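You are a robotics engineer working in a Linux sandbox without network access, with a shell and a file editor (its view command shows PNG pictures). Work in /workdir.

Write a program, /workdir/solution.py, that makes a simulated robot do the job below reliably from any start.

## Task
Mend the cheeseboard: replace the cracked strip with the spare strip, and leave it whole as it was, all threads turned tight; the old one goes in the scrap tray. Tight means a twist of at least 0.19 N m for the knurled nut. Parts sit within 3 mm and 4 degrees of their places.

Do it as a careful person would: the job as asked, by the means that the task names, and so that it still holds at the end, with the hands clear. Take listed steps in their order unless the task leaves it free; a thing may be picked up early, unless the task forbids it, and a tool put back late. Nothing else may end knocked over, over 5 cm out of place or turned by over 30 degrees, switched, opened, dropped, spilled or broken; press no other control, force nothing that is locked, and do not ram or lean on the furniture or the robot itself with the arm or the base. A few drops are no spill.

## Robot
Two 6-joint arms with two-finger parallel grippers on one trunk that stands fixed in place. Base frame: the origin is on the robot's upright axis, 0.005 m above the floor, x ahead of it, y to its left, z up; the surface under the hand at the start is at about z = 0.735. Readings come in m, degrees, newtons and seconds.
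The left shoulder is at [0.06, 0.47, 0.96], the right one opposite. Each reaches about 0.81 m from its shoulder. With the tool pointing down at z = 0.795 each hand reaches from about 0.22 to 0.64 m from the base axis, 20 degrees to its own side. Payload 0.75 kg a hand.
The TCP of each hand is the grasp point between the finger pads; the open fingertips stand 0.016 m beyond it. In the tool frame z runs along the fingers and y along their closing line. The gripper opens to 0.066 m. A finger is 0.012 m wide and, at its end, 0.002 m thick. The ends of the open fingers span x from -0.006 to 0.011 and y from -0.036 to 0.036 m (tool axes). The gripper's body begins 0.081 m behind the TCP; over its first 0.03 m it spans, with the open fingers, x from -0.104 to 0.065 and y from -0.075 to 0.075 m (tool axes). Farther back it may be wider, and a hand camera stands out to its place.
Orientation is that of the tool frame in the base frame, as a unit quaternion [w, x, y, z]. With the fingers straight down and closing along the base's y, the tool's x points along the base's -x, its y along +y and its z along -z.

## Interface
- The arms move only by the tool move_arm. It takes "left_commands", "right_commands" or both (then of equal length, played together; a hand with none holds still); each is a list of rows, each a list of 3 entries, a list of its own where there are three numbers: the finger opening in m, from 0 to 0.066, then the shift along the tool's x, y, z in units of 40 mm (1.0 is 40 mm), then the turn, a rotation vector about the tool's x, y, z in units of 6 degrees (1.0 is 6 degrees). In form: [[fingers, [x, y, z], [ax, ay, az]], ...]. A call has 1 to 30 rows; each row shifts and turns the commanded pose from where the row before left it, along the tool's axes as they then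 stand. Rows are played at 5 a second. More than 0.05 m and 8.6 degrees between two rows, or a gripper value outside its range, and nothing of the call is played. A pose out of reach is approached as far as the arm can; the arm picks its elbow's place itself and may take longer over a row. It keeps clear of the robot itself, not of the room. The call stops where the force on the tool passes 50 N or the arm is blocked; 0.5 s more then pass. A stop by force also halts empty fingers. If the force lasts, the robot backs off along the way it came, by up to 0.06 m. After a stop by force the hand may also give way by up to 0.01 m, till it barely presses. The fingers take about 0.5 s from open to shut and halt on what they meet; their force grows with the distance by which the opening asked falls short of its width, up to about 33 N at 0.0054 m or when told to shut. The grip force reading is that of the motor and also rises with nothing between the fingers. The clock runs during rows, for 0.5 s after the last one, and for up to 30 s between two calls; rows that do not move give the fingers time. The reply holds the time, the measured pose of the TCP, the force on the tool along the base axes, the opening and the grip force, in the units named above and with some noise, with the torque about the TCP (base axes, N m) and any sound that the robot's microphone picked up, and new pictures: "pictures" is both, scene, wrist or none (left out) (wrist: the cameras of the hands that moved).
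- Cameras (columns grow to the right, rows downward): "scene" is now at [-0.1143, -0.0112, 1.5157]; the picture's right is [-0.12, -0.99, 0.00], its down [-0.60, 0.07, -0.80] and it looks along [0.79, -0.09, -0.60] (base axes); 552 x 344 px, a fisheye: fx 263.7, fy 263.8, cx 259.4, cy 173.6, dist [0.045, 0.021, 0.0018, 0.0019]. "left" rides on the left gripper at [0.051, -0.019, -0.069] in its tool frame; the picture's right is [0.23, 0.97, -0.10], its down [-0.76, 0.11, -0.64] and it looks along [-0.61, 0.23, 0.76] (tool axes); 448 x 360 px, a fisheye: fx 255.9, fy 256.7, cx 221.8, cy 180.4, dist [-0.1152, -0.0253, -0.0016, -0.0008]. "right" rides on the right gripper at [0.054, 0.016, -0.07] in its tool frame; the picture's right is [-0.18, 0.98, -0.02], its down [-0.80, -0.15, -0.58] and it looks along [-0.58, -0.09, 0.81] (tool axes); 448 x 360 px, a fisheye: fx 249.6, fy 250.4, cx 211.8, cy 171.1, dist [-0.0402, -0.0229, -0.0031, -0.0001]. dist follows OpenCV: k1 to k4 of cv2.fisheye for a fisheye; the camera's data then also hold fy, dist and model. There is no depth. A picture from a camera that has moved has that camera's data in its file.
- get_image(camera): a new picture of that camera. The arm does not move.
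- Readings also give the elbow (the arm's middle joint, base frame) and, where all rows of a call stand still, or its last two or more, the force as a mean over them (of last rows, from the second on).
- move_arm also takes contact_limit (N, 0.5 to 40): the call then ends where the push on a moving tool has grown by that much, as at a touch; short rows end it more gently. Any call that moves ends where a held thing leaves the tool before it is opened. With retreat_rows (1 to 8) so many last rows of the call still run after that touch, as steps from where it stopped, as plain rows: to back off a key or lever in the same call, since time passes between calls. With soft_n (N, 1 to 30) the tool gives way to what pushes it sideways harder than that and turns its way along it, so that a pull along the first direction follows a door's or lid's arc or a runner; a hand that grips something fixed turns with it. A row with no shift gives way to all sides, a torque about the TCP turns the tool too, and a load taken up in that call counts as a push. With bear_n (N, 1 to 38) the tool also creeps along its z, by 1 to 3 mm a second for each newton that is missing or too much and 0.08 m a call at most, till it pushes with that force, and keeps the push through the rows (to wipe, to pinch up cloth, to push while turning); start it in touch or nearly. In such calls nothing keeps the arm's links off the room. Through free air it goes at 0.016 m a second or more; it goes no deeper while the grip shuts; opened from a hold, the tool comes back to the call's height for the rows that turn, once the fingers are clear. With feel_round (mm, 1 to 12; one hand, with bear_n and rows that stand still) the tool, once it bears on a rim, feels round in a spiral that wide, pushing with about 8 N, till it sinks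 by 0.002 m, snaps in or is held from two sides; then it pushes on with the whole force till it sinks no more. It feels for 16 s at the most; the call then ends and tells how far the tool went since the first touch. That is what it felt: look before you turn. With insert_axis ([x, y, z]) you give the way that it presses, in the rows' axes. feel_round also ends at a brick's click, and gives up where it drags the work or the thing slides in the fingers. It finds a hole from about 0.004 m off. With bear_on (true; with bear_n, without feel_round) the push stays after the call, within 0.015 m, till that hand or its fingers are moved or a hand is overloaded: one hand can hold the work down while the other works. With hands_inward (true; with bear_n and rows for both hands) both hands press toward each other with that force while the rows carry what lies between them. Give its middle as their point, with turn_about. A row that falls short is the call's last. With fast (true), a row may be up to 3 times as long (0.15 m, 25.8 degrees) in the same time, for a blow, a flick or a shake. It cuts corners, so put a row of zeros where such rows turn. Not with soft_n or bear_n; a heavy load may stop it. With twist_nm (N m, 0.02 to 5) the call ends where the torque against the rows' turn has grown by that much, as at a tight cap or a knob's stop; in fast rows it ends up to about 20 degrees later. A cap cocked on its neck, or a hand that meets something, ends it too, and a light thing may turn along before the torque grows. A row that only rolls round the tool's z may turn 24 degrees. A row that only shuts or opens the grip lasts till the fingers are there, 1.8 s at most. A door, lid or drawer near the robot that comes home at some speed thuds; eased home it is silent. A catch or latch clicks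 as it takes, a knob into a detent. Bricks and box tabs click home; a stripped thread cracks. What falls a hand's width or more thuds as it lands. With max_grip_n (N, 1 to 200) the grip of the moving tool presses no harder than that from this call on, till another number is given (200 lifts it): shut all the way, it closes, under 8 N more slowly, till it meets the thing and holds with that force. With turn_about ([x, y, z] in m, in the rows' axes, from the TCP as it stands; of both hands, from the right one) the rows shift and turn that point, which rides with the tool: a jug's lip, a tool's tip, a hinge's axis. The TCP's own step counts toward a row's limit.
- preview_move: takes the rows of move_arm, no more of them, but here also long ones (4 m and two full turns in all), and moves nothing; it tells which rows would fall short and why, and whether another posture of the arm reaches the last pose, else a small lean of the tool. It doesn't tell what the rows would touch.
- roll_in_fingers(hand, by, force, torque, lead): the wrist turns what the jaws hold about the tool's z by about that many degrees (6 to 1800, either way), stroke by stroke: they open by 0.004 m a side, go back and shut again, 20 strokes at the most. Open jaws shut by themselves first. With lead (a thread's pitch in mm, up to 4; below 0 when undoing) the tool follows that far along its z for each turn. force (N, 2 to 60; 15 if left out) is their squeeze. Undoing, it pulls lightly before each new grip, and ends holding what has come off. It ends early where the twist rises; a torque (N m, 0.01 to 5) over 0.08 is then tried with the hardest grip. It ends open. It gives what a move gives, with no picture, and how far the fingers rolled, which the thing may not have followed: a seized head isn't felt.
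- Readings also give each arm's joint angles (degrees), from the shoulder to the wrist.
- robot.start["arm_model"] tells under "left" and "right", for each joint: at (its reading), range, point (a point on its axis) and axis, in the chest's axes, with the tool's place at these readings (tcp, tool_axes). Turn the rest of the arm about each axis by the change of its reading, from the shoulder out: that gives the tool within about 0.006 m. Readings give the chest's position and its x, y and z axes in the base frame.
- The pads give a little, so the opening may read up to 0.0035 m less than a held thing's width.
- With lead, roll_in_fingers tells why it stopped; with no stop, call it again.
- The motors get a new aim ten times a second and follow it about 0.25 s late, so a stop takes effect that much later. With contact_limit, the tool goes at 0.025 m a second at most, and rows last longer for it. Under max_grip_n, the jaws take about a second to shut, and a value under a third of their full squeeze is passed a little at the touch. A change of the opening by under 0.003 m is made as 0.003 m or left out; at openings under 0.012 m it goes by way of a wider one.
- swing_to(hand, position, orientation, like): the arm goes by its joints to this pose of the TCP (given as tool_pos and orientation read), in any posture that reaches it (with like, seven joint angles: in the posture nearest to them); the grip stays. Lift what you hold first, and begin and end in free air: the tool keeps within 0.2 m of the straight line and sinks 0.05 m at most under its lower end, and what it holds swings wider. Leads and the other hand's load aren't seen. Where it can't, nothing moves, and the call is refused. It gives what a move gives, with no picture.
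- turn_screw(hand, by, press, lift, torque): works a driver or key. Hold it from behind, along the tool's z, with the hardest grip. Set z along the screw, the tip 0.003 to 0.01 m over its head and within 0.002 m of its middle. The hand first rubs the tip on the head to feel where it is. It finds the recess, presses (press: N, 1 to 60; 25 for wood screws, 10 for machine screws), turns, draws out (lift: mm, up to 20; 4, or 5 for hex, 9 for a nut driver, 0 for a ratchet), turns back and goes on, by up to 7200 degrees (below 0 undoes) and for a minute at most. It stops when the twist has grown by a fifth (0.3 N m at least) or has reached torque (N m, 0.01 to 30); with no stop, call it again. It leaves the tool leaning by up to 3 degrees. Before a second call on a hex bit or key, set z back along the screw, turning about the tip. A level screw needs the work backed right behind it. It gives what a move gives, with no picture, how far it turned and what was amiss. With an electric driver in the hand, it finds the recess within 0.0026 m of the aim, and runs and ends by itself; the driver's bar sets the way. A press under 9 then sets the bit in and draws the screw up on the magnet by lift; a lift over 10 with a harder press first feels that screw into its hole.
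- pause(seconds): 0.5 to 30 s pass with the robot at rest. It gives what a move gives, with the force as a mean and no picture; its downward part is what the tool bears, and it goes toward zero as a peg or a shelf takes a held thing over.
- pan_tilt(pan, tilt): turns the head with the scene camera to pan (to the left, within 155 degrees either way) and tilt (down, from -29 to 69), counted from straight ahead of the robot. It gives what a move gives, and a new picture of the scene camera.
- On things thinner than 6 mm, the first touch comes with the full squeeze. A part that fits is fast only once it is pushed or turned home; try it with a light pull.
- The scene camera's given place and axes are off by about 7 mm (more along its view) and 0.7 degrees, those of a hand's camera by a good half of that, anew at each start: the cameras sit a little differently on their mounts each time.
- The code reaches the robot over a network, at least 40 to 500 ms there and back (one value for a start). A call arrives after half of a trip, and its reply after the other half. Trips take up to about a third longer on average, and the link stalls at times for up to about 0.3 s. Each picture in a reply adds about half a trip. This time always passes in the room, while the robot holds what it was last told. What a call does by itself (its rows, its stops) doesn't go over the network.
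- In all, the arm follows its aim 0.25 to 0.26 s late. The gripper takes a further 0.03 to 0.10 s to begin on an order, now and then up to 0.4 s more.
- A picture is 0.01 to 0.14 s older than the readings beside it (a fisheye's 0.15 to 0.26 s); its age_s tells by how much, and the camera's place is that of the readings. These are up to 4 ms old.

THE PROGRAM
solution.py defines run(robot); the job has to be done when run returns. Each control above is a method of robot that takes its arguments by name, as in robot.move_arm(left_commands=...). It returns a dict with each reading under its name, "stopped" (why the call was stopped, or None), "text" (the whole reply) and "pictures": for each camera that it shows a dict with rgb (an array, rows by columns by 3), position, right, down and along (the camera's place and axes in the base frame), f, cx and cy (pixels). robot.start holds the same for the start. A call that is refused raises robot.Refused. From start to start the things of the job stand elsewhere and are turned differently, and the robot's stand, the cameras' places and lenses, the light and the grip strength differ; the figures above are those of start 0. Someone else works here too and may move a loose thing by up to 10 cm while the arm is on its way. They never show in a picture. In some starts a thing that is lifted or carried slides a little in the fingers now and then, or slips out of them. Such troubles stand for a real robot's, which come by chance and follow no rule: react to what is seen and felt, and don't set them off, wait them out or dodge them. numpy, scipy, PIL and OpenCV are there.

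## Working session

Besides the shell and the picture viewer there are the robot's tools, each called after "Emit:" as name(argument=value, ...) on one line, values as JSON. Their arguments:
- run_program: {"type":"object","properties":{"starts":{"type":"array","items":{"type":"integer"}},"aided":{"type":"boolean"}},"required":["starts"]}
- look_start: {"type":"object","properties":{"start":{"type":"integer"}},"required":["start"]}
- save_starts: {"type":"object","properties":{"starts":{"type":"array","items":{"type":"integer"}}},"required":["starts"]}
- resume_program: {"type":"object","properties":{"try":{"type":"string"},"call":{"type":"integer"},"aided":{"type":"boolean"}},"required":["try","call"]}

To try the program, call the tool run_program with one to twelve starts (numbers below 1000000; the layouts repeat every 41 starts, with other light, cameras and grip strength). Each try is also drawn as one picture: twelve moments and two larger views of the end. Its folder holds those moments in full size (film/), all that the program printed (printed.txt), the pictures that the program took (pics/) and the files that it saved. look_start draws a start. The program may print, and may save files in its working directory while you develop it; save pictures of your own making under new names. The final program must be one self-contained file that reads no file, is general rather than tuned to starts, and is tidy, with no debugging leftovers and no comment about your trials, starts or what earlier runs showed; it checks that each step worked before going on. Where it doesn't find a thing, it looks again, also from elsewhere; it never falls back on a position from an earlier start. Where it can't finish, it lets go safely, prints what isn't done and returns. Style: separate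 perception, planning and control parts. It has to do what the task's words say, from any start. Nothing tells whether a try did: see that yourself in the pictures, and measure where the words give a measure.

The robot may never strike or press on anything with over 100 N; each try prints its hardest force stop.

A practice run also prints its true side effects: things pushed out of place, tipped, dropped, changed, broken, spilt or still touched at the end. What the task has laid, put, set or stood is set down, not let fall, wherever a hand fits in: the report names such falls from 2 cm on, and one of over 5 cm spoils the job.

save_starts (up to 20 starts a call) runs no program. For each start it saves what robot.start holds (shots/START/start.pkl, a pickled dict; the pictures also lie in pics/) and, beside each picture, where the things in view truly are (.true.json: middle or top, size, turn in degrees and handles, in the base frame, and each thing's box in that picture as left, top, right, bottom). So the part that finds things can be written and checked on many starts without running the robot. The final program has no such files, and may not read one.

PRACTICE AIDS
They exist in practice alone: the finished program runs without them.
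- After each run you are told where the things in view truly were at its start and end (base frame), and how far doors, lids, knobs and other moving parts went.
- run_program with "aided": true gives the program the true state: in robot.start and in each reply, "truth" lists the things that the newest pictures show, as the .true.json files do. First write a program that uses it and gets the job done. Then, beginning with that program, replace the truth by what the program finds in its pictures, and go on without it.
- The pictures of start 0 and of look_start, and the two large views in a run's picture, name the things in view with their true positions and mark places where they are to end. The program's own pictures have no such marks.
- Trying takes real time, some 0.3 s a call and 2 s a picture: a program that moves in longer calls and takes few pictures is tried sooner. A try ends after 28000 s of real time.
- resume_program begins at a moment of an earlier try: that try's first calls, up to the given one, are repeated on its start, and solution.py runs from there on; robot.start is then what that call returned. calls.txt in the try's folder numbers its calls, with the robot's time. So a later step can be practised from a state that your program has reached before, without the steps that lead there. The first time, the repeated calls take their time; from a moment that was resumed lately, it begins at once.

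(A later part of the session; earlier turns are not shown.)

```bash
cd /workdir; cat src/c_plan.py
```

```text
from b_see import *


# ======================================================================================
# Planning
# ======================================================================================

PINCH = np.array([5.5, 0, 15]) * MM
DEPTH = {"cracked": 13 * MM, "spare": 13 * MM, "maple": 13 * MM, "handle": 10 * MM,
         "near nut": 7.5 * MM, "far nut": 7.5 * MM}
OPEN, WIDE_OPEN = 40 * MM, 64 * MM
DETOURS = np.array([0, 8, 20, 45, 90, 150]) * MM
PEDESTAL = np.array([(-0.1, -0.08, -0.2), (0.12, 0.08, 0.04)])
SIGN = {"left": 1, "right": -1}


def grip_pose(azimuth, tilt, depth):
    """The tool's pose in the frame of a part. A positive tilt has the camera on top."""
    return shift(z=-depth) @ turn(z=azimuth) @ turn(y=-tilt) @ turn(x=np.pi) @ shift(*-PINCH)


def rest_pose(side):
    """Where a hand waits, out of the other one's way and of the head's view."""
    return shift(0.28, 0.3 * SIGN[side], 1.1) @ grip_pose(-135 * DEG * SIGN[side], 0, 0)


def reaches(world, side, tool, rise):
    """Whether the arm has this pose, and the one above it, well within its range."""
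    links = world.links[side]
    return all(np.all(links.leeway(world.joints_for(side, shift(z=z) @ tool)) > links.EASE) for z in (0, rise))


def raised(world, side, tool, height):
    """A pose that much higher, drawn in toward the shoulder as far as the arm's length demands."""
    inward = unit((world.links[side].shoulder - tool[:3, 3])[:2])
    for distance in np.linspace(0, height, 20):
        goal = shift(*inward * distance, height) @ tool
        if world.joints_for(side, goal)[2] > 10 * DEG:
            break
    return goal


def fitting_grip(world, name):
    """The most upright grip with which the left hand can take a strip along the rods."""
    for lean in range(0, 30, 2):
        grip = shift(x=min(4 + 1.25 * lean, 19) * MM) @ grip_pose(0, (12 + lean) * DEG, DEPTH[name])
        if reaches(world, "left", world.seat(name) @ grip, world.overlap(name) + 20 * MM):
            return grip
    raise Trouble(f"the seat of the {name} is out of reach")


class Strokes:
    """How the left hand turns a nut: its tilt, and the azimuths between which it can sweep."""

    def __init__(self, world, name):
        self.world, self.name, plans = world, name, []
        for tilt in np.arange(0, -49, -8) * DEG:
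            first, before = None, None
            for azimuth in np.arange(-360, 361, 6) * DEG:
                tool = world.seat(name) @ grip_pose(azimuth, tilt, DEPTH[name])
                q = world.joints_for("left", tool)
                if not reaches(world, "left", tool, 25 * MM):
                    first = None
                elif first is None or np.abs(q - before).max() > 30 * DEG:
                    first = azimuth
                elif azimuth - first > 50 * DEG:
                    plans.append((min(azimuth - first, 240 * DEG) * (1 + 0.6 * tilt), azimuth - first, tilt, first))
                before = q
        if not plans:
            raise Trouble(f"the {name} is out of reach")
        _, self.span, self.tilt, self.first = max(plans)
        self.middle, self.last = self.first + self.span / 2, self.first + self.span

    def tool(self, azimuth, rise):
        return self.world.seat(self.name) @ shift(z=rise) @ grip_pose(azimuth, self.tilt, DEPTH[self.name])

    def azimuth_of(self, tool):
        return self.middle + wrap(heading(inverse(self.world.seat(self.name)) @ tool) - self.middle)


def hand_points(opening=OPEN):
    """Points on the open fingers, the camera and the gripper's body."""
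    share = np.linspace(0, 1, 7)[:, None, None]
    fingers = [(c[2] * share + c[3:6] * (1 - share)).reshape(-1, 3) for c in finger_corners(opening)]
    boxes = (((-45, -75, -111), (65, 75, -81)), ((35, -32, -81), (67, 32, -55)), ((-104, -25, -135), (-60, 25, -92)))
    return np.vstack(fingers + [Block(np.array(a) * MM, np.array(b) * MM, 15 * MM).lines[:, :3] for a, b in boxes])


def part_points(world, name):
    return Block(*bounds_of(name), 10 * MM).lines[:, :3] * world.scale


def obstacles(world, but):
    """Boxes round the things and the robot's own body, as the way into a frame and two corners."""
    boxes = [(inverse(world.pose(name)), *bounds_of(name) * world.scale) for name in world.things if name not in but]
    pedestals = [(shift(*-links.shoulder), *PEDESTAL) for links in world.links.values()]
    return boxes + pedestals + [(np.eye(4), OWN_BASE.low, OWN_BASE.high)]


def clearance(points, boxes):
    gaps = []
    for back, low, high in boxes:
        local = apply(back, points)
        gaps.append(np.linalg.norm(local - np.clip(local, low, high), axis=1).min())
    return min(gaps)


def plan_line(world, side, start, goals, step=0.025):
    """Joint readings along straight lines through the goals, easing in at the end."""
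    links, path = world.links[side], [world.joints_for(side, start)]
    for goal in goals:
        first, last = path[-1], world.joints_for(side, goal)
        distance, angle = apart(start, goal)[0], np.abs(last - first).max()
        count = int(max(distance / step, angle / (8 * DEG))) + 1
        shares = list(np.arange(1, count + 1) / count)
        if goal is goals[-1] and (distance / count > 5 * MM or angle / count > 3 * DEG):
            shares[-1:] = [1 - 0.45 / count, 1 - 0.15 / count, 1]
        for share in shares:
            T = world.tool_at(side, first + share * (last - first))
            T[:3, 3] = start[:3, 3] + share * (goal[:3, 3] - start[:3, 3])
            path.append(world.joints_for(side, T))
        start = goal
    leeway = links.leeway(np.array(path))
    if np.any(leeway < np.minimum(0, leeway[0] - DEG)) or np.abs(np.diff(path, axis=0)).max() > 45 * DEG:
        raise Trouble(f"the {side} arm cannot follow a path")
    return path[1:]


def plan_way(world, side, goal, held):
    """The lowest way up, across and down that keeps the hand and its load clear of everything."""
    start, points, boxes = world.pose(side), hand_points(), obstacles(world, (held,))
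    if held:
        points = np.vstack([points, apply(inverse(start) @ world.pose(held), part_points(world, held))])
    level = max(start[2, 3], goal[2, 3])
    ups, overs = ([raised(world, side, T, z - T[2, 3]) for z in np.unique([T[2, 3], *(level + DETOURS)])]
                  for T in (start, goal))
    routes = [route for up, over in sorted(itertools.product(ups, overs), key=lambda e: e[0][2, 3] + e[1][2, 3])
              for route in ([up, over], [up, pose(up, (up[0, 3], *over[1:3, 3])), over])]
    best, way = 0.5, None
    for route in routes:
        try:
            tools = [world.tool_at(side, q) for q in plan_line(world, side, route[0], route[1:])]
        except Trouble:
            continue
        ease = min(clearance(apply(T, points), boxes)
                   / min(20 * MM, *(10 * MM + 0.1 * np.linalg.norm((T - end)[:3, 3]) for end in (start, goal)))
                   for T in tools)
        if ease > best:
            best, way = ease, route
        if best >= 1:
            break
    if way is None:
        raise Trouble(f"the {side} hand has no clear way")
    return [T for T in way if min(apart(T, start)[0], apart(T, goal)[0]) > MM] + [goal]


def roomiest(world, name, options, ground, enough):
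    """Of some resting poses, each with a grip for each arm, the first that has the most room."""
    boxes, hand, part = obstacles(world, (name, ground)), hand_points(), part_points(world, name)

    def room(option):
        rest, grips = option
        points = np.vstack([part] + [apply(grip, hand) for grip in grips.values()])
        return min(clearance(apply(rest, points), boxes), enough)

    def feasible(side, tool):
        elbow, wrist, _ = world.links[side].frames(world.joints_for(side, tool))
        forearm = np.linspace(elbow[:3, 3], wrist[:3, 3], 20)
        return reaches(world, side, tool, 75 * MM) and clearance(forearm, boxes) > 45 * MM

    for rest, grips in sorted(options, key=room, reverse=True):
        if room((rest, grips)) < 4 * MM:
            break
        if all(feasible(side, rest @ grip) for side, grip in grips.items()):
            return rest, grips
    raise Trouble(f"there is no room for the {name}")


def bench_rests(world, name, face):
    """Resting poses on the bench in front of the cradle."""
    return [world.pose("cradle") @ shift(x * MM, y * MM) @ turn(z=yaw * DEG) @ lying(name, face, world.scale)
            for yaw in (0, -10, 10) for x in range(-50, 300, 20) for y in range(-90, -156 + 2 * abs(yaw), -5)]


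def plan_parking(world, name, grip, face):
    """Where a held part can wait: on the mat or, failing that, on the bench."""
    mat, scale = world.pose("mat"), world.scale
    if name.endswith("nut"):
        places = [(x, y, yaw) for x in (-115, 115, -80, 80) for y in range(25, -116, -14) for yaw in range(0, 360, 30)]
    else:
        places = [(x, y, 0) for y in (*range(40, -121, -5), 45, 50, 55) for x in (0, 25, -25, 45, -45)]
    rests = [mat @ shift(x * MM * scale, y * MM * scale, MAT_TOP * scale) @ turn(z=yaw * DEG) @ lying(name, face, scale)
             for x, y, yaw in places]
    try:
        return roomiest(world, name, [(rest, {"left": grip}) for rest in rests], "mat", 16 * MM)[0]
    except Trouble:
        return roomiest(world, name, [(rest, {"left": grip}) for rest in bench_rests(world, name, face)], None, 16 * MM)[0]


def plan_relay(world, name, grip, face):
    """Where on the bench the left hand can leave a strip for the right hand."""
    grips = {"left": grip, "right": free_grips(world, "right", name, face)[0]}
    rests = [rest for rest in bench_rests(world, name, face) if abs(rest[1, 3]) < 0.15]
    rests.sort(key=lambda rest: abs(rest[1, 3]) // 0.04)
    return roomiest(world, name, [(rest, grips) for rest in rests], None, 20 * MM)[0]


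def plan_scrap(world, side, name, grip, face):
    """How a held strip goes into the tray."""
    floor = world.pose("tray") @ shift(z=LEVEL["tray"] * world.scale)
    rests = [floor @ shift(x * MM, y * MM) @ turn(z=yaw) @ lying(name, face, world.scale)
             for y in (0, 12, -12) for x in (0, 8, -8) for yaw in (0, np.pi)]
    rests.sort(key=lambda rest: apart(rest, world.pose(name))[1].round(2))
    return roomiest(world, name, [(rest, {side: grip}) for rest in rests], "tray", 10 * MM)[0]


def free_grips(world, side, name, face):
    """Grips from above on a part that rests on some face, the best first."""
    top = inverse(lying(name, face, world.scale)) @ shift(z=size_of(name, face)[2] * world.scale)
    if name.endswith("nut"):
        return [top @ grip_pose(azimuth * DEG, tilt * DEG, NUT_RADIUS if face % 2 else DEPTH[name])
                for tilt in (0, 20, -20, 40) for azimuth in range(0, 360, 180 if face % 2 else 15)]
    azimuths = (0, np.pi)[::SIGN[side]]
    return [top @ turn(z=azimuth) @ shift(x=along * MM) @ grip_pose(0, tilt * DEG, DEPTH[name])
            for along in (-12, 20, -45, 45) for azimuth in azimuths for tilt in (25, 10, 40, -10, -30)]


def plan_grip(world, side, name, grips):
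    """Of some grips on a part that stands free, the first that has room."""
    rest = world.pose(name)
    if name.endswith("nut"):
        grips = sorted(grips, key=lambda grip: np.abs(world.joints_for(side, rest @ grip)[[3, 5]]).sum())
    ground = world.ground(world.middle(name))
    return roomiest(world, name, [(rest, {side: grip}) for grip in grips], ground, 16 * MM)[1][side]


def plan_views(world, side, point):
    """Poses from which a hand's camera looks down on a point, each from another side."""
    boxes, hand, home = obstacles(world, world.group(side)), hand_points(WIDE_OPEN), rest_pose(side)[:2, 3]
    for azimuth, tilt, height in ((-95, 22, 0.29), (-170, 0, 0.2), (-130, 15, 0.29), (-225, -10, 0.29)):
        aslant = turn(z=SIGN[side] * azimuth * DEG) @ shift(x=height * np.tan((22 - tilt) * DEG), z=height)
        view = shift(*point[:2]) @ world.pose("bench") @ aslant @ grip_pose(0, tilt * DEG, 0)
        for share in np.arange(0, 1, 0.1):
            tool = shift(*share * (home - view[:2, 3])) @ view
            if reaches(world, side, tool, 0) and clearance(apply(tool, hand), boxes) > 40 * MM:
                yield tool
                break


def plan_close_view(world, aside):
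    """A pose from which the left hand's camera sees the whole board from near by, up to so many degrees aside."""
    for tilt, azimuth in itertools.product((25, 35, 45), range(aside, -1, -5)):
        view = world.seat("handle") @ shift(0, -aside * MM, (70 - 0.8 * aside) * MM) @ grip_pose(azimuth * DEG, tilt * DEG, 0)
        if reaches(world, "left", view, 0):
            return view
    raise Trouble("the board is out of reach")
```

```bash
cd /workdir; sed -n 1,290p src/e_job.py
```

```text
from d_ctl import *


class Hand(Arm):
    """An arm that looks, picks parts up and sets them down."""

    held, calibrated = None, False

    @property
    def hold(self):
        """The tool's pose in the frame of the held part."""
        return inverse(self.world.pose(self.held)) @ self.pose

    def picture(self):
        self.play([self.command], pictures="wrist")
        self.check_grip()
        picture = Picture(self.side, self.reply["pictures"][self.side])
        if not self.calibrated:
            self.world.fit_fingers(picture)
            self.calibrated = True
        return picture

    def look(self, targets=None):
        self.world.take_in(self.picture(), self.held, targets)

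    def check_grip(self):
        if self.held and self.opening < 14 * MM:
            name, self.held = self.held, None
            self.world.drop(name)
            raise Trouble(f"the {name} slipped out")

    def expect(self, fine, what):
        self.check_grip()
        if not fine:
            raise Trouble(f"the {self.side} hand was stopped in its {what}")

    def travel(self, goal):
        self.expect(self.move(*plan_way(self.world, self.side, goal, self.held)), "travel")

    def rest(self):
        if apart(self.pose, rest_pose(self.side))[0] > 0.04:
            self.travel(rest_pose(self.side))

    def lift(self, height):
        self.expect(self.move(raised(self.world, self.side, self.pose, height), step=0.008, learn=0), "lift")

    def approach(self, goal, *targets):
        """Go to a pose, and see from there that things are still in their places."""
        self.travel(goal)
        self.look(targets)

    def settle(self, goal, within):
        """Come down onto a pose, again and again until the hand is true enough."""
        for _ in range(4):
            miss = (self.pose - goal)[:3, 3]
            if np.linalg.norm(miss[:2]) < within and abs(miss[2]) < 1.5 * MM:
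                return
            self.hop(goal, 0.7)

    def shut_on(self, name):
        opening, width = self.fingers, size_of(name, self.world.face(name))[1] * self.world.scale
        self.grip(0.0)
        if not width - 4.5 * MM < self.opening < width + 2 * MM:
            self.grip(opening)
            raise Trouble(f"the fingers did not shut on the {name}")

    def take_over(self, name):
        """Note that a part now rides between the fingers, which have centred and straightened it."""
        middle = shift(z=-HEIGHT[name] * self.world.scale / 2)
        local = inverse(self.pose) @ self.world.pose(name) @ middle
        local[1, 3] = 0
        if not name.endswith("nut"):
            local[:3, :3] = rot(np.cross(local[:3, 0], unit(local[:3, 0] * (1, 0, 1)))) @ local[:3, :3]
        self.world.put(name, self.side, local @ inverse(middle), spread(0.3, 0.3, 0.7, 0.5))
        self.held = name

    def pick_up(self, name, grips):
        """Take a part that stands free by one of these grips."""
        world = self.world
        self.fingers = WIDE_OPEN if size_of(name, world.face(name))[1] > 25 * MM else OPEN
        grip = plan_grip(world, self.side, name, grips)
        for height in (75 * MM, 35 * MM):
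            self.approach(shift(z=height) @ world.pose(name) @ grip, name)
        goal = world.pose(name) @ grip
        self.expect(self.move(shift(z=25 * MM) @ goal, goal, step=0.008), "way down")
        self.settle(goal, 1.5 * MM)
        self.look([])
        self.shut_on(name)
        self.take_over(name)
        self.lift(15 * MM)
        self.look()

    def lower(self, gap):
        """Let the held part down until it bears on something about that far below."""
        start = self.pose[2, 3]
        self.expect(self.move(shift(z=-gap) @ self.pose, step=0.004, learn=0), "way down")
        for extra in np.arange(1, 7) * 2.5 * MM:
            before = self.pose[2, 3]
            self.expect(self.slide((0, 0, -2.5 * MM)), "way down")
            if before - self.pose[2, 3] < 1 * MM and self.pose[2, 3] - (start - gap - extra) > 2.5 * MM:
                break
        self.slide((0, 0, 2.5 * MM))

    def release(self):
        name, self.held = self.held, None
        self.grip(WIDE_OPEN if self.opening > 30 * MM else OPEN)
        return name

    def set_down(self, rest, *targets):
        """Set the held part down in a resting pose."""
        world = self.world
        self.approach(shift(z=60 * MM) @ rest @ self.hold, *targets)
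        self.expect(self.move(*(shift(z=z * MM) @ rest @ self.hold for z in (50, 10)), step=0.008), "way down")
        self.lower(world.pose(self.held)[2, 3] - rest[2, 3])
        name = self.release()
        world.lay(name, *world.place(name), spread(1, 0.7, 0.3, 0.7))
        self.lift(55 * MM)
        self.look()


class Fitter(Hand):
    """The hand that takes the board apart and puts it together."""

    def outward(self, distance):
        """A level shift away from the shoulder.

        Friction on the rods bends the soft arm outward in a push and inward in a pull,
        so a strip that is led on the other side of its bores cannot wedge itself.
        """
        return shift(*unit((self.pose[:3, 3] - self.links.shoulder)[:2]) * distance)

    def pull_off(self, name):
        """Take the top strip and draw it off the rods."""
        world, free = self.world, self.world.overlap(name) + 15 * MM
        self.fingers = OPEN
        grip = fitting_grip(world, name)
        self.approach(shift(z=free) @ world.pose(name) @ grip, "cradle")
        self.expect(self.move(*(shift(z=z) @ world.pose(name) @ grip for z in (free - 10 * MM, 0)), step=0.01), "way down")
        self.look()
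        goal = world.pose(name) @ grip
        self.settle(goal, 1 * MM)
        self.shut_on(name)
        self.take_over(name)
        self.expect(self.move(shift(z=free) @ self.outward(0.5 * MM) @ goal, step=0.005, learn=0), "lift")
        self.look()

    def aim(self, goal_of, within):
        """Bring the held part over a pose, looking at both before each correction."""
        bores = [(x, 0, -HEIGHT[self.held]) for x in ((0,) if self.held.endswith("nut") else (-ROD_X, ROD_X))]
        for k in range(6):
            self.hop(goal_of() @ self.hold, 0.7 if k < 2 else 0.4)
            self.look()
            miss = apply(self.world.pose(self.held), bores) - apply(goal_of(), bores)
            self.note("aim", miss.ravel() / MM)
            if np.linalg.norm(miss[:, :2], axis=1).max() < within * (1 + 0.15 * k):
                return

    def enter_rods(self):
        """Get both bores of the held strip over the ends of the rods."""
        world, name = self.world, self.held
        free = world.overlap(name)
        self.approach(world.seat(name) @ shift(y=-20 * MM, z=free + 18 * MM) @ self.hold, "cradle")
        for x, y in np.array([(0, 0), (0, 0), (1.2, 0), (-1.2, 0), (0, 1.2), (0, -1.2)]) * MM:
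            self.expect(self.move(world.seat(name) @ shift(z=free + 15 * MM) @ self.hold), "approach")
            self.aim(lambda: world.seat(name) @ shift(x, y, free + 3 * MM), 0.6 * MM)
            gap = world.off_seat(name)[2] - free
            self.slide(*[(0, 0, -z) for z in np.linspace(0, gap + 6 * MM, 6)[1:]])
            self.look()
            tops = apply(inverse(world.seat(name)) @ world.pose(name), [(-ROD_X, 0, 0), (ROD_X, 0, 0)])
            self.note("depths", (free - tops[:, 2]) / MM)
            if tops[:, 2].max() < free - 3 * MM:
                return
        raise Trouble(f"the {name} does not go onto the rods")

    def slide_home(self):
        """Lead the held strip down the rods and leave it in its seat."""
        world, name = self.world, self.held
        inward = [0.6, 1.5, 2.5, 0, 3.5, -1]
        while (rise := self.rise_of(name)) > 10 * MM:
            if not inward:
                raise Trouble(f"the {name} jams on the rods")
            goal = self.outward(-inward[0] * MM) @ world.seat(name) @ self.hold
            heights = max(rise - 12 * MM, 6 * MM), 5 * MM
            self.move(*(shift(z=z) @ goal for z in heights), step=0.004, learn=0, contact_limit=10)
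            self.look()
            self.note("down", world.off_seat(name) / MM)
            if self.rise_of(name) > max(10 * MM, rise - 4 * MM):
                del inward[0]
                self.lift(4 * MM)
        self.lower(rise)
        world.put_on_rods(self.release())
        self.lift(world.overlap(name))
        self.look()

    def rise_of(self, name):
        return self.world.off_seat(name)[2]

    def sweep(self, strokes, azimuth, **options):
        """Swing the hand round a nut to an azimuth, following the thread if the fingers are shut."""
        world, start, rise = self.world, strokes.azimuth_of(self.pose), self.rise_of(strokes.name)
        lead = 0 if self.fingers else PITCH * world.scale / (2 * np.pi)
        fast = strokes.tilt > -10 * DEG and not options and abs(azimuth - start) > 60 * DEG
        azimuths = np.linspace(start, azimuth, 2 + int(abs(azimuth - start) / ((15 if fast else 7.5) * DEG)))
        azimuths = np.r_[azimuths[1:-1], azimuth + np.array([0.5, 0.15, 0]) * (azimuths[-2] - azimuth)]
        path = [world.joints_for(self.side, strokes.tool(a, rise + lead * (a - start))) for a in azimuths]
        done = self.track(path, 0 if lead else 0.7, **({"fast": True} if fast else options))
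        if lead:
            world.put_on_rods(strokes.name, rise + lead * (strokes.azimuth_of(self.pose) - start))
        return done

    def come_to_nut(self, strokes, azimuth):
        self.fingers = OPEN
        self.approach(strokes.tool(azimuth, 28 * MM), "cradle")
        goal = strokes.tool(azimuth, self.rise_of(strokes.name))
        self.expect(self.move(shift(z=18 * MM) @ goal, goal, step=0.008), "way down")

    def grip_nut(self, strokes, azimuth):
        """Take a new grip on a nut that is between the fingers."""
        self.grip(OPEN)
        self.expect(self.sweep(strokes, azimuth), "swing")
        self.look()
        self.settle(strokes.tool(azimuth, self.rise_of(strokes.name)), 1.5 * MM)
        self.shut_on(strokes.name)

    def comes_off(self, name):
        """Pull lightly on a held nut, and see whether it leaves the rod or the board comes along."""
        start, rise = self.pose, self.rise_of(name)
        self.move(raised(self.world, self.side, start, 8 * MM), step=0.003, learn=0)
        for _ in range(10):
            lifted = self.pose[2, 3] - start[2, 3]
            if lifted > 3 * MM:
                seen = self.world.rise_under_pull(self.picture(), name)
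                self.note("pull", _, "rise", rise / MM, "seen", seen / MM, "hand", lifted / MM)
                if seen > max(self.world.overlap(name) + 1.5 * MM, rise + 4 * MM):
                    return True
                if seen - rise < min(3 * MM, lifted - 2.5 * MM) or lifted > 12 * MM:
                    break
            self.expect(self.slide((0, 0, 3 * MM)), "pull")
        self.move(start, step=0.003, learn=0)
        return False

    def unscrew(self, strokes):
        """Turn a nut off its rod, and end holding it."""
        world, name = self.world, strokes.name
        self.come_to_nut(strokes, strokes.first)
        turns = (THREAD - self.rise_of(name) / world.scale) / PITCH
        for _ in range(int(11 * 2 * np.pi / strokes.span)):
            self.grip_nut(strokes, strokes.first)
            self.expect(self.sweep(strokes, strokes.last), "turn")
            turns -= strokes.span / (2 * np.pi)
            if turns < 0:
                self.take_over(name)
                if self.comes_off(name):
                    self.lift(8 * MM)
                    return
                turns = 0.7
                self.leave_on_rod()
        raise Trouble(f"the {name} does not come off")

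    def leave_on_rod(self):
        self.world.put_on_rods(self.held, self.rise_of(self.held))
        self.held = None

    def start_thread(self, strokes):
        """Set the held nut on its rod and turn it until the thread has caught."""
        world, name = self.world, self.held
        free, pressed = world.overlap(name), 3.5 * MM

        def over(azimuth, rise):
            return world.seat(name) @ shift(z=rise) @ turn(z=azimuth - heading(self.hold))

        def swing(azimuths, rise, learn):
            self.expect(self.move(*(over(azimuth, rise) @ self.hold for azimuth in azimuths), learn=learn), "turn")

        azimuths = np.linspace(strokes.first, strokes.last, 2 + int(strokes.span / (23 * DEG)))
        self.approach(over(strokes.last, free + 15 * MM) @ self.hold, "cradle")
        for _ in range(4):
            self.aim(lambda: over(strokes.last, free + 2.5 * MM), 0.5 * MM)
            self.slide(*[(0, 0, -z) for z in np.linspace(0, self.rise_of(name) - pressed, 6)[1:]])
            swing(azimuths[-2::-1], pressed, 0)
            self.look()
            self.note("turned", self.rise_of(name) / MM)
            if not self.comes_off(name):
                self.leave_on_rod()
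                return
            swing(azimuths, free + 12 * MM, 0.7)
        raise Trouble(f"the {name} does not catch the thread")

    def twist(self, name):
        """The torque against tightening, about the axis of a nut."""
```

```bash
cd /workdir; sed -n 290,540p src/e_job.py; cat src/x_run.py
```

```text
        """The torque against tightening, about the axis of a nut."""
        lever = self.pose[:3, 3] - self.world.pose(name)[:3, 3]
        return self.reply[self.side + "_ft_torque"][2] + np.cross(lever, self.reply[self.side + "_wrist_force"])[2]

    def draw_tight(self, strokes):
        """Turn a seated nut on in small steps; give the highest twist beyond the arm's own friction."""
        start = strokes.middle + 20 * DEG
        self.grip_nut(strokes, start)
        self.grip(OPEN)
        for azimuth in (start + 12 * DEG, start):
            self.sweep(strokes, azimuth)
        idle, twists = self.twist(strokes.name), []
        self.shut_on(strokes.name)
        while len(twists) < 4 or len(twists) < 8 and max(twists) < 2 * TIGHT:
            self.expect(self.sweep(strokes, start - 6 * DEG * (len(twists) + 1)), "turn")
            twists.append(self.twist(strokes.name) - idle)
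        self.note("tight", idle, np.array(twists))
        return max(twists)

    def screw_down(self, strokes):
        """Run a nut that is between the fingers down its rod and tighten it."""
        name, tries = strokes.name, 0
        for _ in range(int(10 * 2 * np.pi / strokes.span)):
            self.grip_nut(strokes, strokes.last)
            if self.sweep(strokes, strokes.first, twist_nm=0.14):
                continue
            twist, tries = self.draw_tight(strokes), tries + 1
            self.grip(OPEN)
            self.look()
            self.note("seated", self.rise_of(name) / MM)
            if twist > 1.25 * TIGHT and self.rise_of(name) < 2.5 * MM:
                self.lift(25 * MM)
                return twist
            if tries == 5:
                break
        raise Trouble(f"the {name} does not get tight")

    def back_off(self):
        """After trouble, leave a nut on its rod and rise clear of the work."""
        name = self.held
        if name and name.endswith("nut") and self.world.is_on_rods(name, -2 * MM):
            self.leave_on_rod()
        if not self.held:
            self.grip(max(self.fingers, OPEN))
        near = np.linalg.norm((self.pose - self.world.pose("board"))[:2, 3]) < 0.15
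        clear = self.world["bench"][0] + (ROD_TOP * self.world.scale + HEIGHT.get(self.held, 0) + 0.02 if near else 0.1)
        if self.pose[2, 3] < clear:
            self.lift(clear - self.pose[2, 3])


# ======================================================================================
# The job
# ======================================================================================

class Job:
    """The steps of the repair. Each one goes on from whatever state it finds, so it can be repeated."""

    HEAD_VIEWS = (10, 50), (28, 58), (-12, 44)

    def __init__(self, robot):
        self.robot, self.world = robot, World(robot.start)
        self.left, self.right = (Fitter(robot, self.world, side) for side in ("left", "right"))
        self.unplaced = set(self.world.lost)

    def use(self, hand):
        """Get the other hand out of the way."""
        (self.right if hand is self.left else self.left).rest()
        return hand

    def seek(self, hand, name):
        """Look at a thing from well above; if it is lost, from several sides of where it should be."""
        if not self.use(hand).held:
            hand.fingers = WIDE_OPEN
        for view in plan_views(self.world, hand.side, self.world.middle(name)):
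            if name not in self.world.lost:
                return hand.approach(view, name)
            hand.travel(view)
            if self.world.search(hand.picture(), name):
                return

    def find_lost(self):
        world = self.world
        for view in (None, *self.HEAD_VIEWS):
            names = world.lost - self.unplaced
            if view and world.lost:
                self.use(self.left).rest()
                reply = self.robot.pan_tilt(pan=view[0], tilt=view[1])
                names = world.spot(Picture("scene", reply["pictures"]["scene"]))
                self.unplaced -= set(names)
            if "cradle" not in self.unplaced:
                for name in [name for name in world.things if name in names]:
                    self.seek(self.right if world.middle(name)[1] < -0.08 else self.left, name)
        if world.lost:
            raise Trouble("cannot find the " + ", ".join(sorted(world.lost)))

    def survey(self, name):
        """See the board from several sides, which also shows how the arms and their cameras truly sit."""
        self.seek(self.right, name)
        for aside in (0, 30):
            self.use(self.left).approach(plan_close_view(self.world, aside), name)

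    def park(self):
        world, left = self.world, self.left
        left.set_down(plan_parking(world, left.held, left.hold, world.face(left.held)))

    def take_off(self, name):
        left = self.use(self.left)
        if self.world.is_fitted(name) and name.endswith("nut"):
            left.unscrew(Strokes(self.world, name))
        elif self.world.is_fitted(name):
            left.pull_off(name)
        elif not left.held:
            left.pick_up(name, free_grips(self.world, "left", name, self.world.face(name)))

    def set_aside(self, name):
        self.take_off(name)
        self.park()

    def in_tray(self, name):
        world = self.world
        corners = apply(inverse(world.pose("tray")) @ world.pose(name), part_points(world, name))
        return world.things[name].parent == "bench" and np.all(np.abs(corners[:, :2]) < np.array(TRAY_HALF) * world.scale)

    def into_tray(self, hand):
        return plan_scrap(self.world, hand.side, hand.held, hand.hold, self.world.face(hand.held))

    def scrap(self, name):
        """Bring a strip to the tray; where the left hand cannot reach that, by way of the bench and the right hand."""
        world, left, right = self.world, self.left, self.right

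        def right_grip():
            return plan_grip(world, "right", name, free_grips(world, "right", name, world.face(name)))

        if world.is_fitted(name) or not (right.held or self.in_tray(name) or possible(right_grip)):
            self.take_off(name)
        if left.held and possible(lambda: self.into_tray(left)):
            left.set_down(self.into_tray(left), "tray")
        elif left.held:
            left.set_down(plan_relay(world, name, left.hold, world.face(name)))
        if not right.held and not self.in_tray(name):
            self.use(right).pick_up(name, free_grips(world, "right", name, world.face(name)))
        if right.held:
            right.set_down(self.into_tray(right), "tray")
        if not self.in_tray(name):
            raise Trouble(f"the {name} is not in the tray")

    def fetch(self, name):
        """Take a part with the grip that fitting it needs, if need be after moving it to where there is room."""
        world, left = self.world, self.left
        if name.endswith("nut"):
            tilt = Strokes(world, name).tilt
            grips = [grip_pose(azimuth * DEG, tilt, DEPTH[name]) for azimuth in range(0, 360, 15)]
        else:
            grips = [fitting_grip(world, name)]
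        if not left.held and not possible(lambda: plan_grip(world, "left", name, grips)):
            self.take_off(name)
        if left.held:
            self.park()
        if world.face(name):
            raise Trouble(f"the {name} lies on its side")
        left.pick_up(name, grips)

    def fit_strip(self, name):
        left = self.use(self.left)
        if not self.world.is_fitted(name):
            self.fetch(name)
            left.enter_rods()
            left.slide_home()

    def fit_nut(self, name):
        left, strokes = self.use(self.left), Strokes(self.world, name)
        if self.world.is_fitted(name):
            left.come_to_nut(strokes, strokes.last)
        else:
            self.fetch(name)
            left.start_thread(strokes)
        print(f"The {name} is tight, at {left.screw_down(strokes):.2f} N m.")

    def inspect(self, name):
        """See that the scrapped strip lies in the tray and every other part sits in its place."""
        world, left = self.world, self.left
        self.seek(self.right, "tray")
        if not self.in_tray(name):
            self.scrap(name)
        self.use(left).approach(plan_close_view(world, 0), "cradle")
        for part in SEAT.keys() - {name}:
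            if not world.is_fitted(part) or np.linalg.norm(world.off_seat(part)) > 3 * MM:
                raise Trouble(f"the {part} is not in its place")

    def steps(self):
        nuts = "near nut", "far nut"
        return ([(self.survey, "cradle")]
                + [(self.set_aside, name) for name in (*nuts, "handle", "maple")]
                + [(self.scrap, "cracked")]
                + [(self.fit_strip, name) for name in ("spare", "maple", "handle")]
                + [(self.fit_nut, name) for name in nuts]
                + [(self.inspect, "cracked")])

    def attempt(self, step, name):
        self.world.trusted.clear()
        for tries_left in range(5, -1, -1):
            try:
                if tries_left < 5:
                    self.left.back_off()
                    self.right.back_off()
                self.find_lost()
                return step(name)
            except (Trouble, self.robot.Refused) as trouble:
                if not tries_left:
                    raise Trouble(trouble) from trouble
                print(f"Trying again, as {trouble}.")

    def withdraw(self):
        """Set down whatever the hands still hold, and take them clear of the work."""
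        for hand in sorted((self.left, self.right), key=lambda hand: hand.pose[2, 3]):
            try:
                hand.back_off()
                if hand.held:
                    self.park() if hand is self.left else hand.set_down(self.into_tray(hand), "tray")
                hand.rest()
            except (Trouble, self.robot.Refused) as trouble:
                print(f"The {hand.side} hand could not withdraw, as {trouble}.")


def possible(plan):
    try:
        plan()
    except Trouble:
        return False
    return True


def run(robot):
    job = Job(robot)
    steps = job.steps()
    try:
        while steps:
            job.attempt(*steps[0])
            del steps[0]
        print("The board is mended and the cracked strip is in the tray.")
    except Trouble as trouble:
        undone = ", ".join(f"{step.__name__.replace('_', ' ')} ({name})" for step, name in steps)
        print(f"Stopped, as {trouble}. Not done: {undone}.")
    job.withdraw()
from e_job import *
import sys, pickle, traceback, copy, base64, zlib, time
np.set_printoptions(precision=2,suppress=True,linewidth=220)
CHECK=None
OUT=[]
def say(*a): OUT.append(' '.join(f'{x:.2f}' if isinstance(x,float) else str(x) for x in a))
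def v6(T): return np.r_[T[:3,3]*1000,rotvec(T)/DEG]
class Rec:
    def __init__(s,robot):
        s._r=robot; s.start=robot.start; s.Refused=robot.Refused; s.log=[('start',{},robot.start)]; s.base=0
    @property
    def n(s): return s.base+len(s.log)-1
    def __getattr__(s,n):
        def f(**k):
            r=getattr(s._r,n)(**k); s.log.append((n,k,r))
            if r.get('stopped'): say('   STOP',s.n,r['stopped'])
            ex=[l for l in r['text'].split('\n') if not l.startswith(('left_','right_','chest','head','clock','taken','left joints allow','right joints allow'))]
            if any(ex): say('   TEXT',s.n,ex)
            return r
        return f
def overlay(W,pic,k=2):
    im=cv2.resize(pic.rgb[...,::-1],None,fx=k,fy=k,interpolation=cv2.INTER_CUBIC)
    o=W.outline(pic,W.known) if W.known else {}
    for j,(n,rows) in enumerate(o.items()):
        if len(rows):
            for u in W.drawn(pic,{n:rows})[1]: cv2.circle(im,tuple(int(round(a*16)) for a in (u+.5)*k-.5),16,[(0,255,0),(255,255,0),(255,0,255),(0,255,255)][j%4],-1,cv2.LINE_AA,4)
    return im
TN={'cradle':'board cradle','board':'rod strip','cracked':'cracked strip','spare':'spare strip','maple':'maple board strip','handle':'handle strip','near nut':'knurled nut','far nut':'knurled nut','mat':'repair parts board','tray':'scrap tray'}
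def true_of(W,r,name):
    c=[t for t in r.get('truth') or [] if t['name']==TN[name] and 'centre' in t]
    p=W.pose(name)[:3,3]
    return min(c,key=lambda t:np.linalg.norm(p-t['centre'])) if c else None
def note(self,*a):
    r=self.reply; s=self.side; say(self.robot.n,*a,'| F',r[s+'_wrist_force'],r[s+'_ft_torque'],'w',round(r[s+'_grip_width']*1000,1))
Hand.note=note
_take=World.take_in; CUR=[None]
def take_in(W,p,held,target=None):
    R=CUR[0]; r=R.log[-1][2]; n=R.n; t0=time.process_time()
    try: return _take(W,p,held,target)
    finally:
        dt=time.process_time()-t0
        sup=[(k,W.support(p,k)) for k in W.known if W.things[k].parent not in('board','cradle')]
        say(n,'t',round(r['clock']),f'look{p.camera[0]} {dt:.1f}s',target or '',' '.join(f'{k[:6]}:{v:.2f}' for k,v in sup if v==v),'| hold %s'%v6(inverse(W.pose(held))@W.pose(p.camera)@shift(*PINCH)@turn(x=np.pi)) if held else '')
        ex=[]
        for k in W.things:
            t=true_of(W,r,k)
            if t and k in HEIGHT:
                d=(W.middle(k)-t['centre'])/MM
                if np.abs(d).max()>9 or t['tilt']>1 or k==held: ex.append(f"{k} d{d.round()} tilt{t['tilt']} yaw{t['yaw']}")
        if ex: say('      truth',*ex)
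        cv2.imwrite(f'o{n:03d}.jpg',overlay(W,p))
World.take_in=take_in
_find=World.find
def find(W,p,name,*a_,**k):
    a=W.middle(name); ok=_find(W,p,name,*a_,**k)
    cv2.imwrite(f'o{CUR[0].n:03d}.jpg',overlay(W,p))
    say('   find',p.camera,name,ok,'moved',(W.middle(name)-a)/MM,'yaw %.0f face %d'%(heading(W.pose(name))/DEG,W.face(name)),'support %.2f'%W.support(p,name) if ok else '','scale %.3f'%W.scale); return ok
World.find=find
import builtins
def print(*a):
    say('PRINT',*a); builtins.print(*a)
    if str(a[0]).startswith('Trying'): say(' '.join(f'{x.name}:{x.lineno}' for x in traceback.extract_tb(sys.exc_info()[2])))
EV=[]; DEPTH_=[0]
def _rec(cls,name,args):
    f=getattr(cls,name)
    def g(s,*a,**k):
        if not DEPTH_[0] and CUR[0] is not None: EV.append((CUR[0].n,name,args(s,*a,**k)))
        DEPTH_[0]+=1
        try: return f(s,*a,**k)
        finally: DEPTH_[0]-=1
    setattr(cls,name,g)
_rec(World,'take_in',lambda s,p,h,t=None:(p.camera,h,t)); _rec(World,'search',lambda s,p,t:(p.camera,None,t)); _rec(World,'spot',lambda s,p:()); _rec(World,'lay',lambda s,n,*a:(n,)); _rec(World,'lose',lambda s,n:(n,))
_rec(World,'put_on_rods',lambda s,n,rise=None:(n,None if rise is None else rise-s.off_seat(n)[2])); _rec(Hand,'take_over',lambda s,n:(n,s.side))
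def state(J):
    W=J.world
    return dict(W={k:v for k,v in W.__dict__.items() if k not in('things','links')},things={k:{a:b for a,b in t.__dict__.items() if a!='solids'} for k,t in W.things.items()},
      arms=[{k:v for k,v in a.__dict__.items() if k not in('robot','world','links','reply')} for a in (J.left,J.right)],J={k:v for k,v in J.__dict__.items() if k not in('robot','world','left','right')},n=J.robot.n)
def restore(J,S):
    W=J.world; W.__dict__.update(S['W']); J.__dict__.update(S['J']); J.robot.base=S['n']
    for k,d in S['things'].items(): W.things[k]=Thing(k,d['parent'],d['anchor'],d['local']); W.things[k].__dict__.update(d)
    for a,d in zip((J.left,J.right),S['arms']): a.__dict__.update(d)
def experiment(J,i): return False
def run(robot):
    R=CUR[0]=Rec(robot); J=Job(R); first=0; checks={}
    try:
        if CHECK:
            first,S=pickle.loads(zlib.decompress(base64.b64decode(CHECK))); restore(J,S)
        for i,(f,*a) in enumerate(J.steps()):
            if i<first: continue
            checks[i]=pickle.dumps((i,state(J))); say('=== step',i,f.__name__,*a,'call',R.n,'t',R.log[-1][2].get('clock'))
            if experiment(J,i): break
            J.attempt(f,*a)
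        else: J.withdraw()
        print('end',R.n)
    except Exception: say(traceback.format_exc()); print('step',i,traceback.format_exc().split('\n')[-2])
    finally:
        pickle.dump(R.log,open('log.pkl','wb')); pickle.dump(EV,open('events.pkl','wb')); pickle.dump(checks,open('checks.pkl','wb')); open('out.txt','w').write('\n'.join(OUT)+'\n')
```

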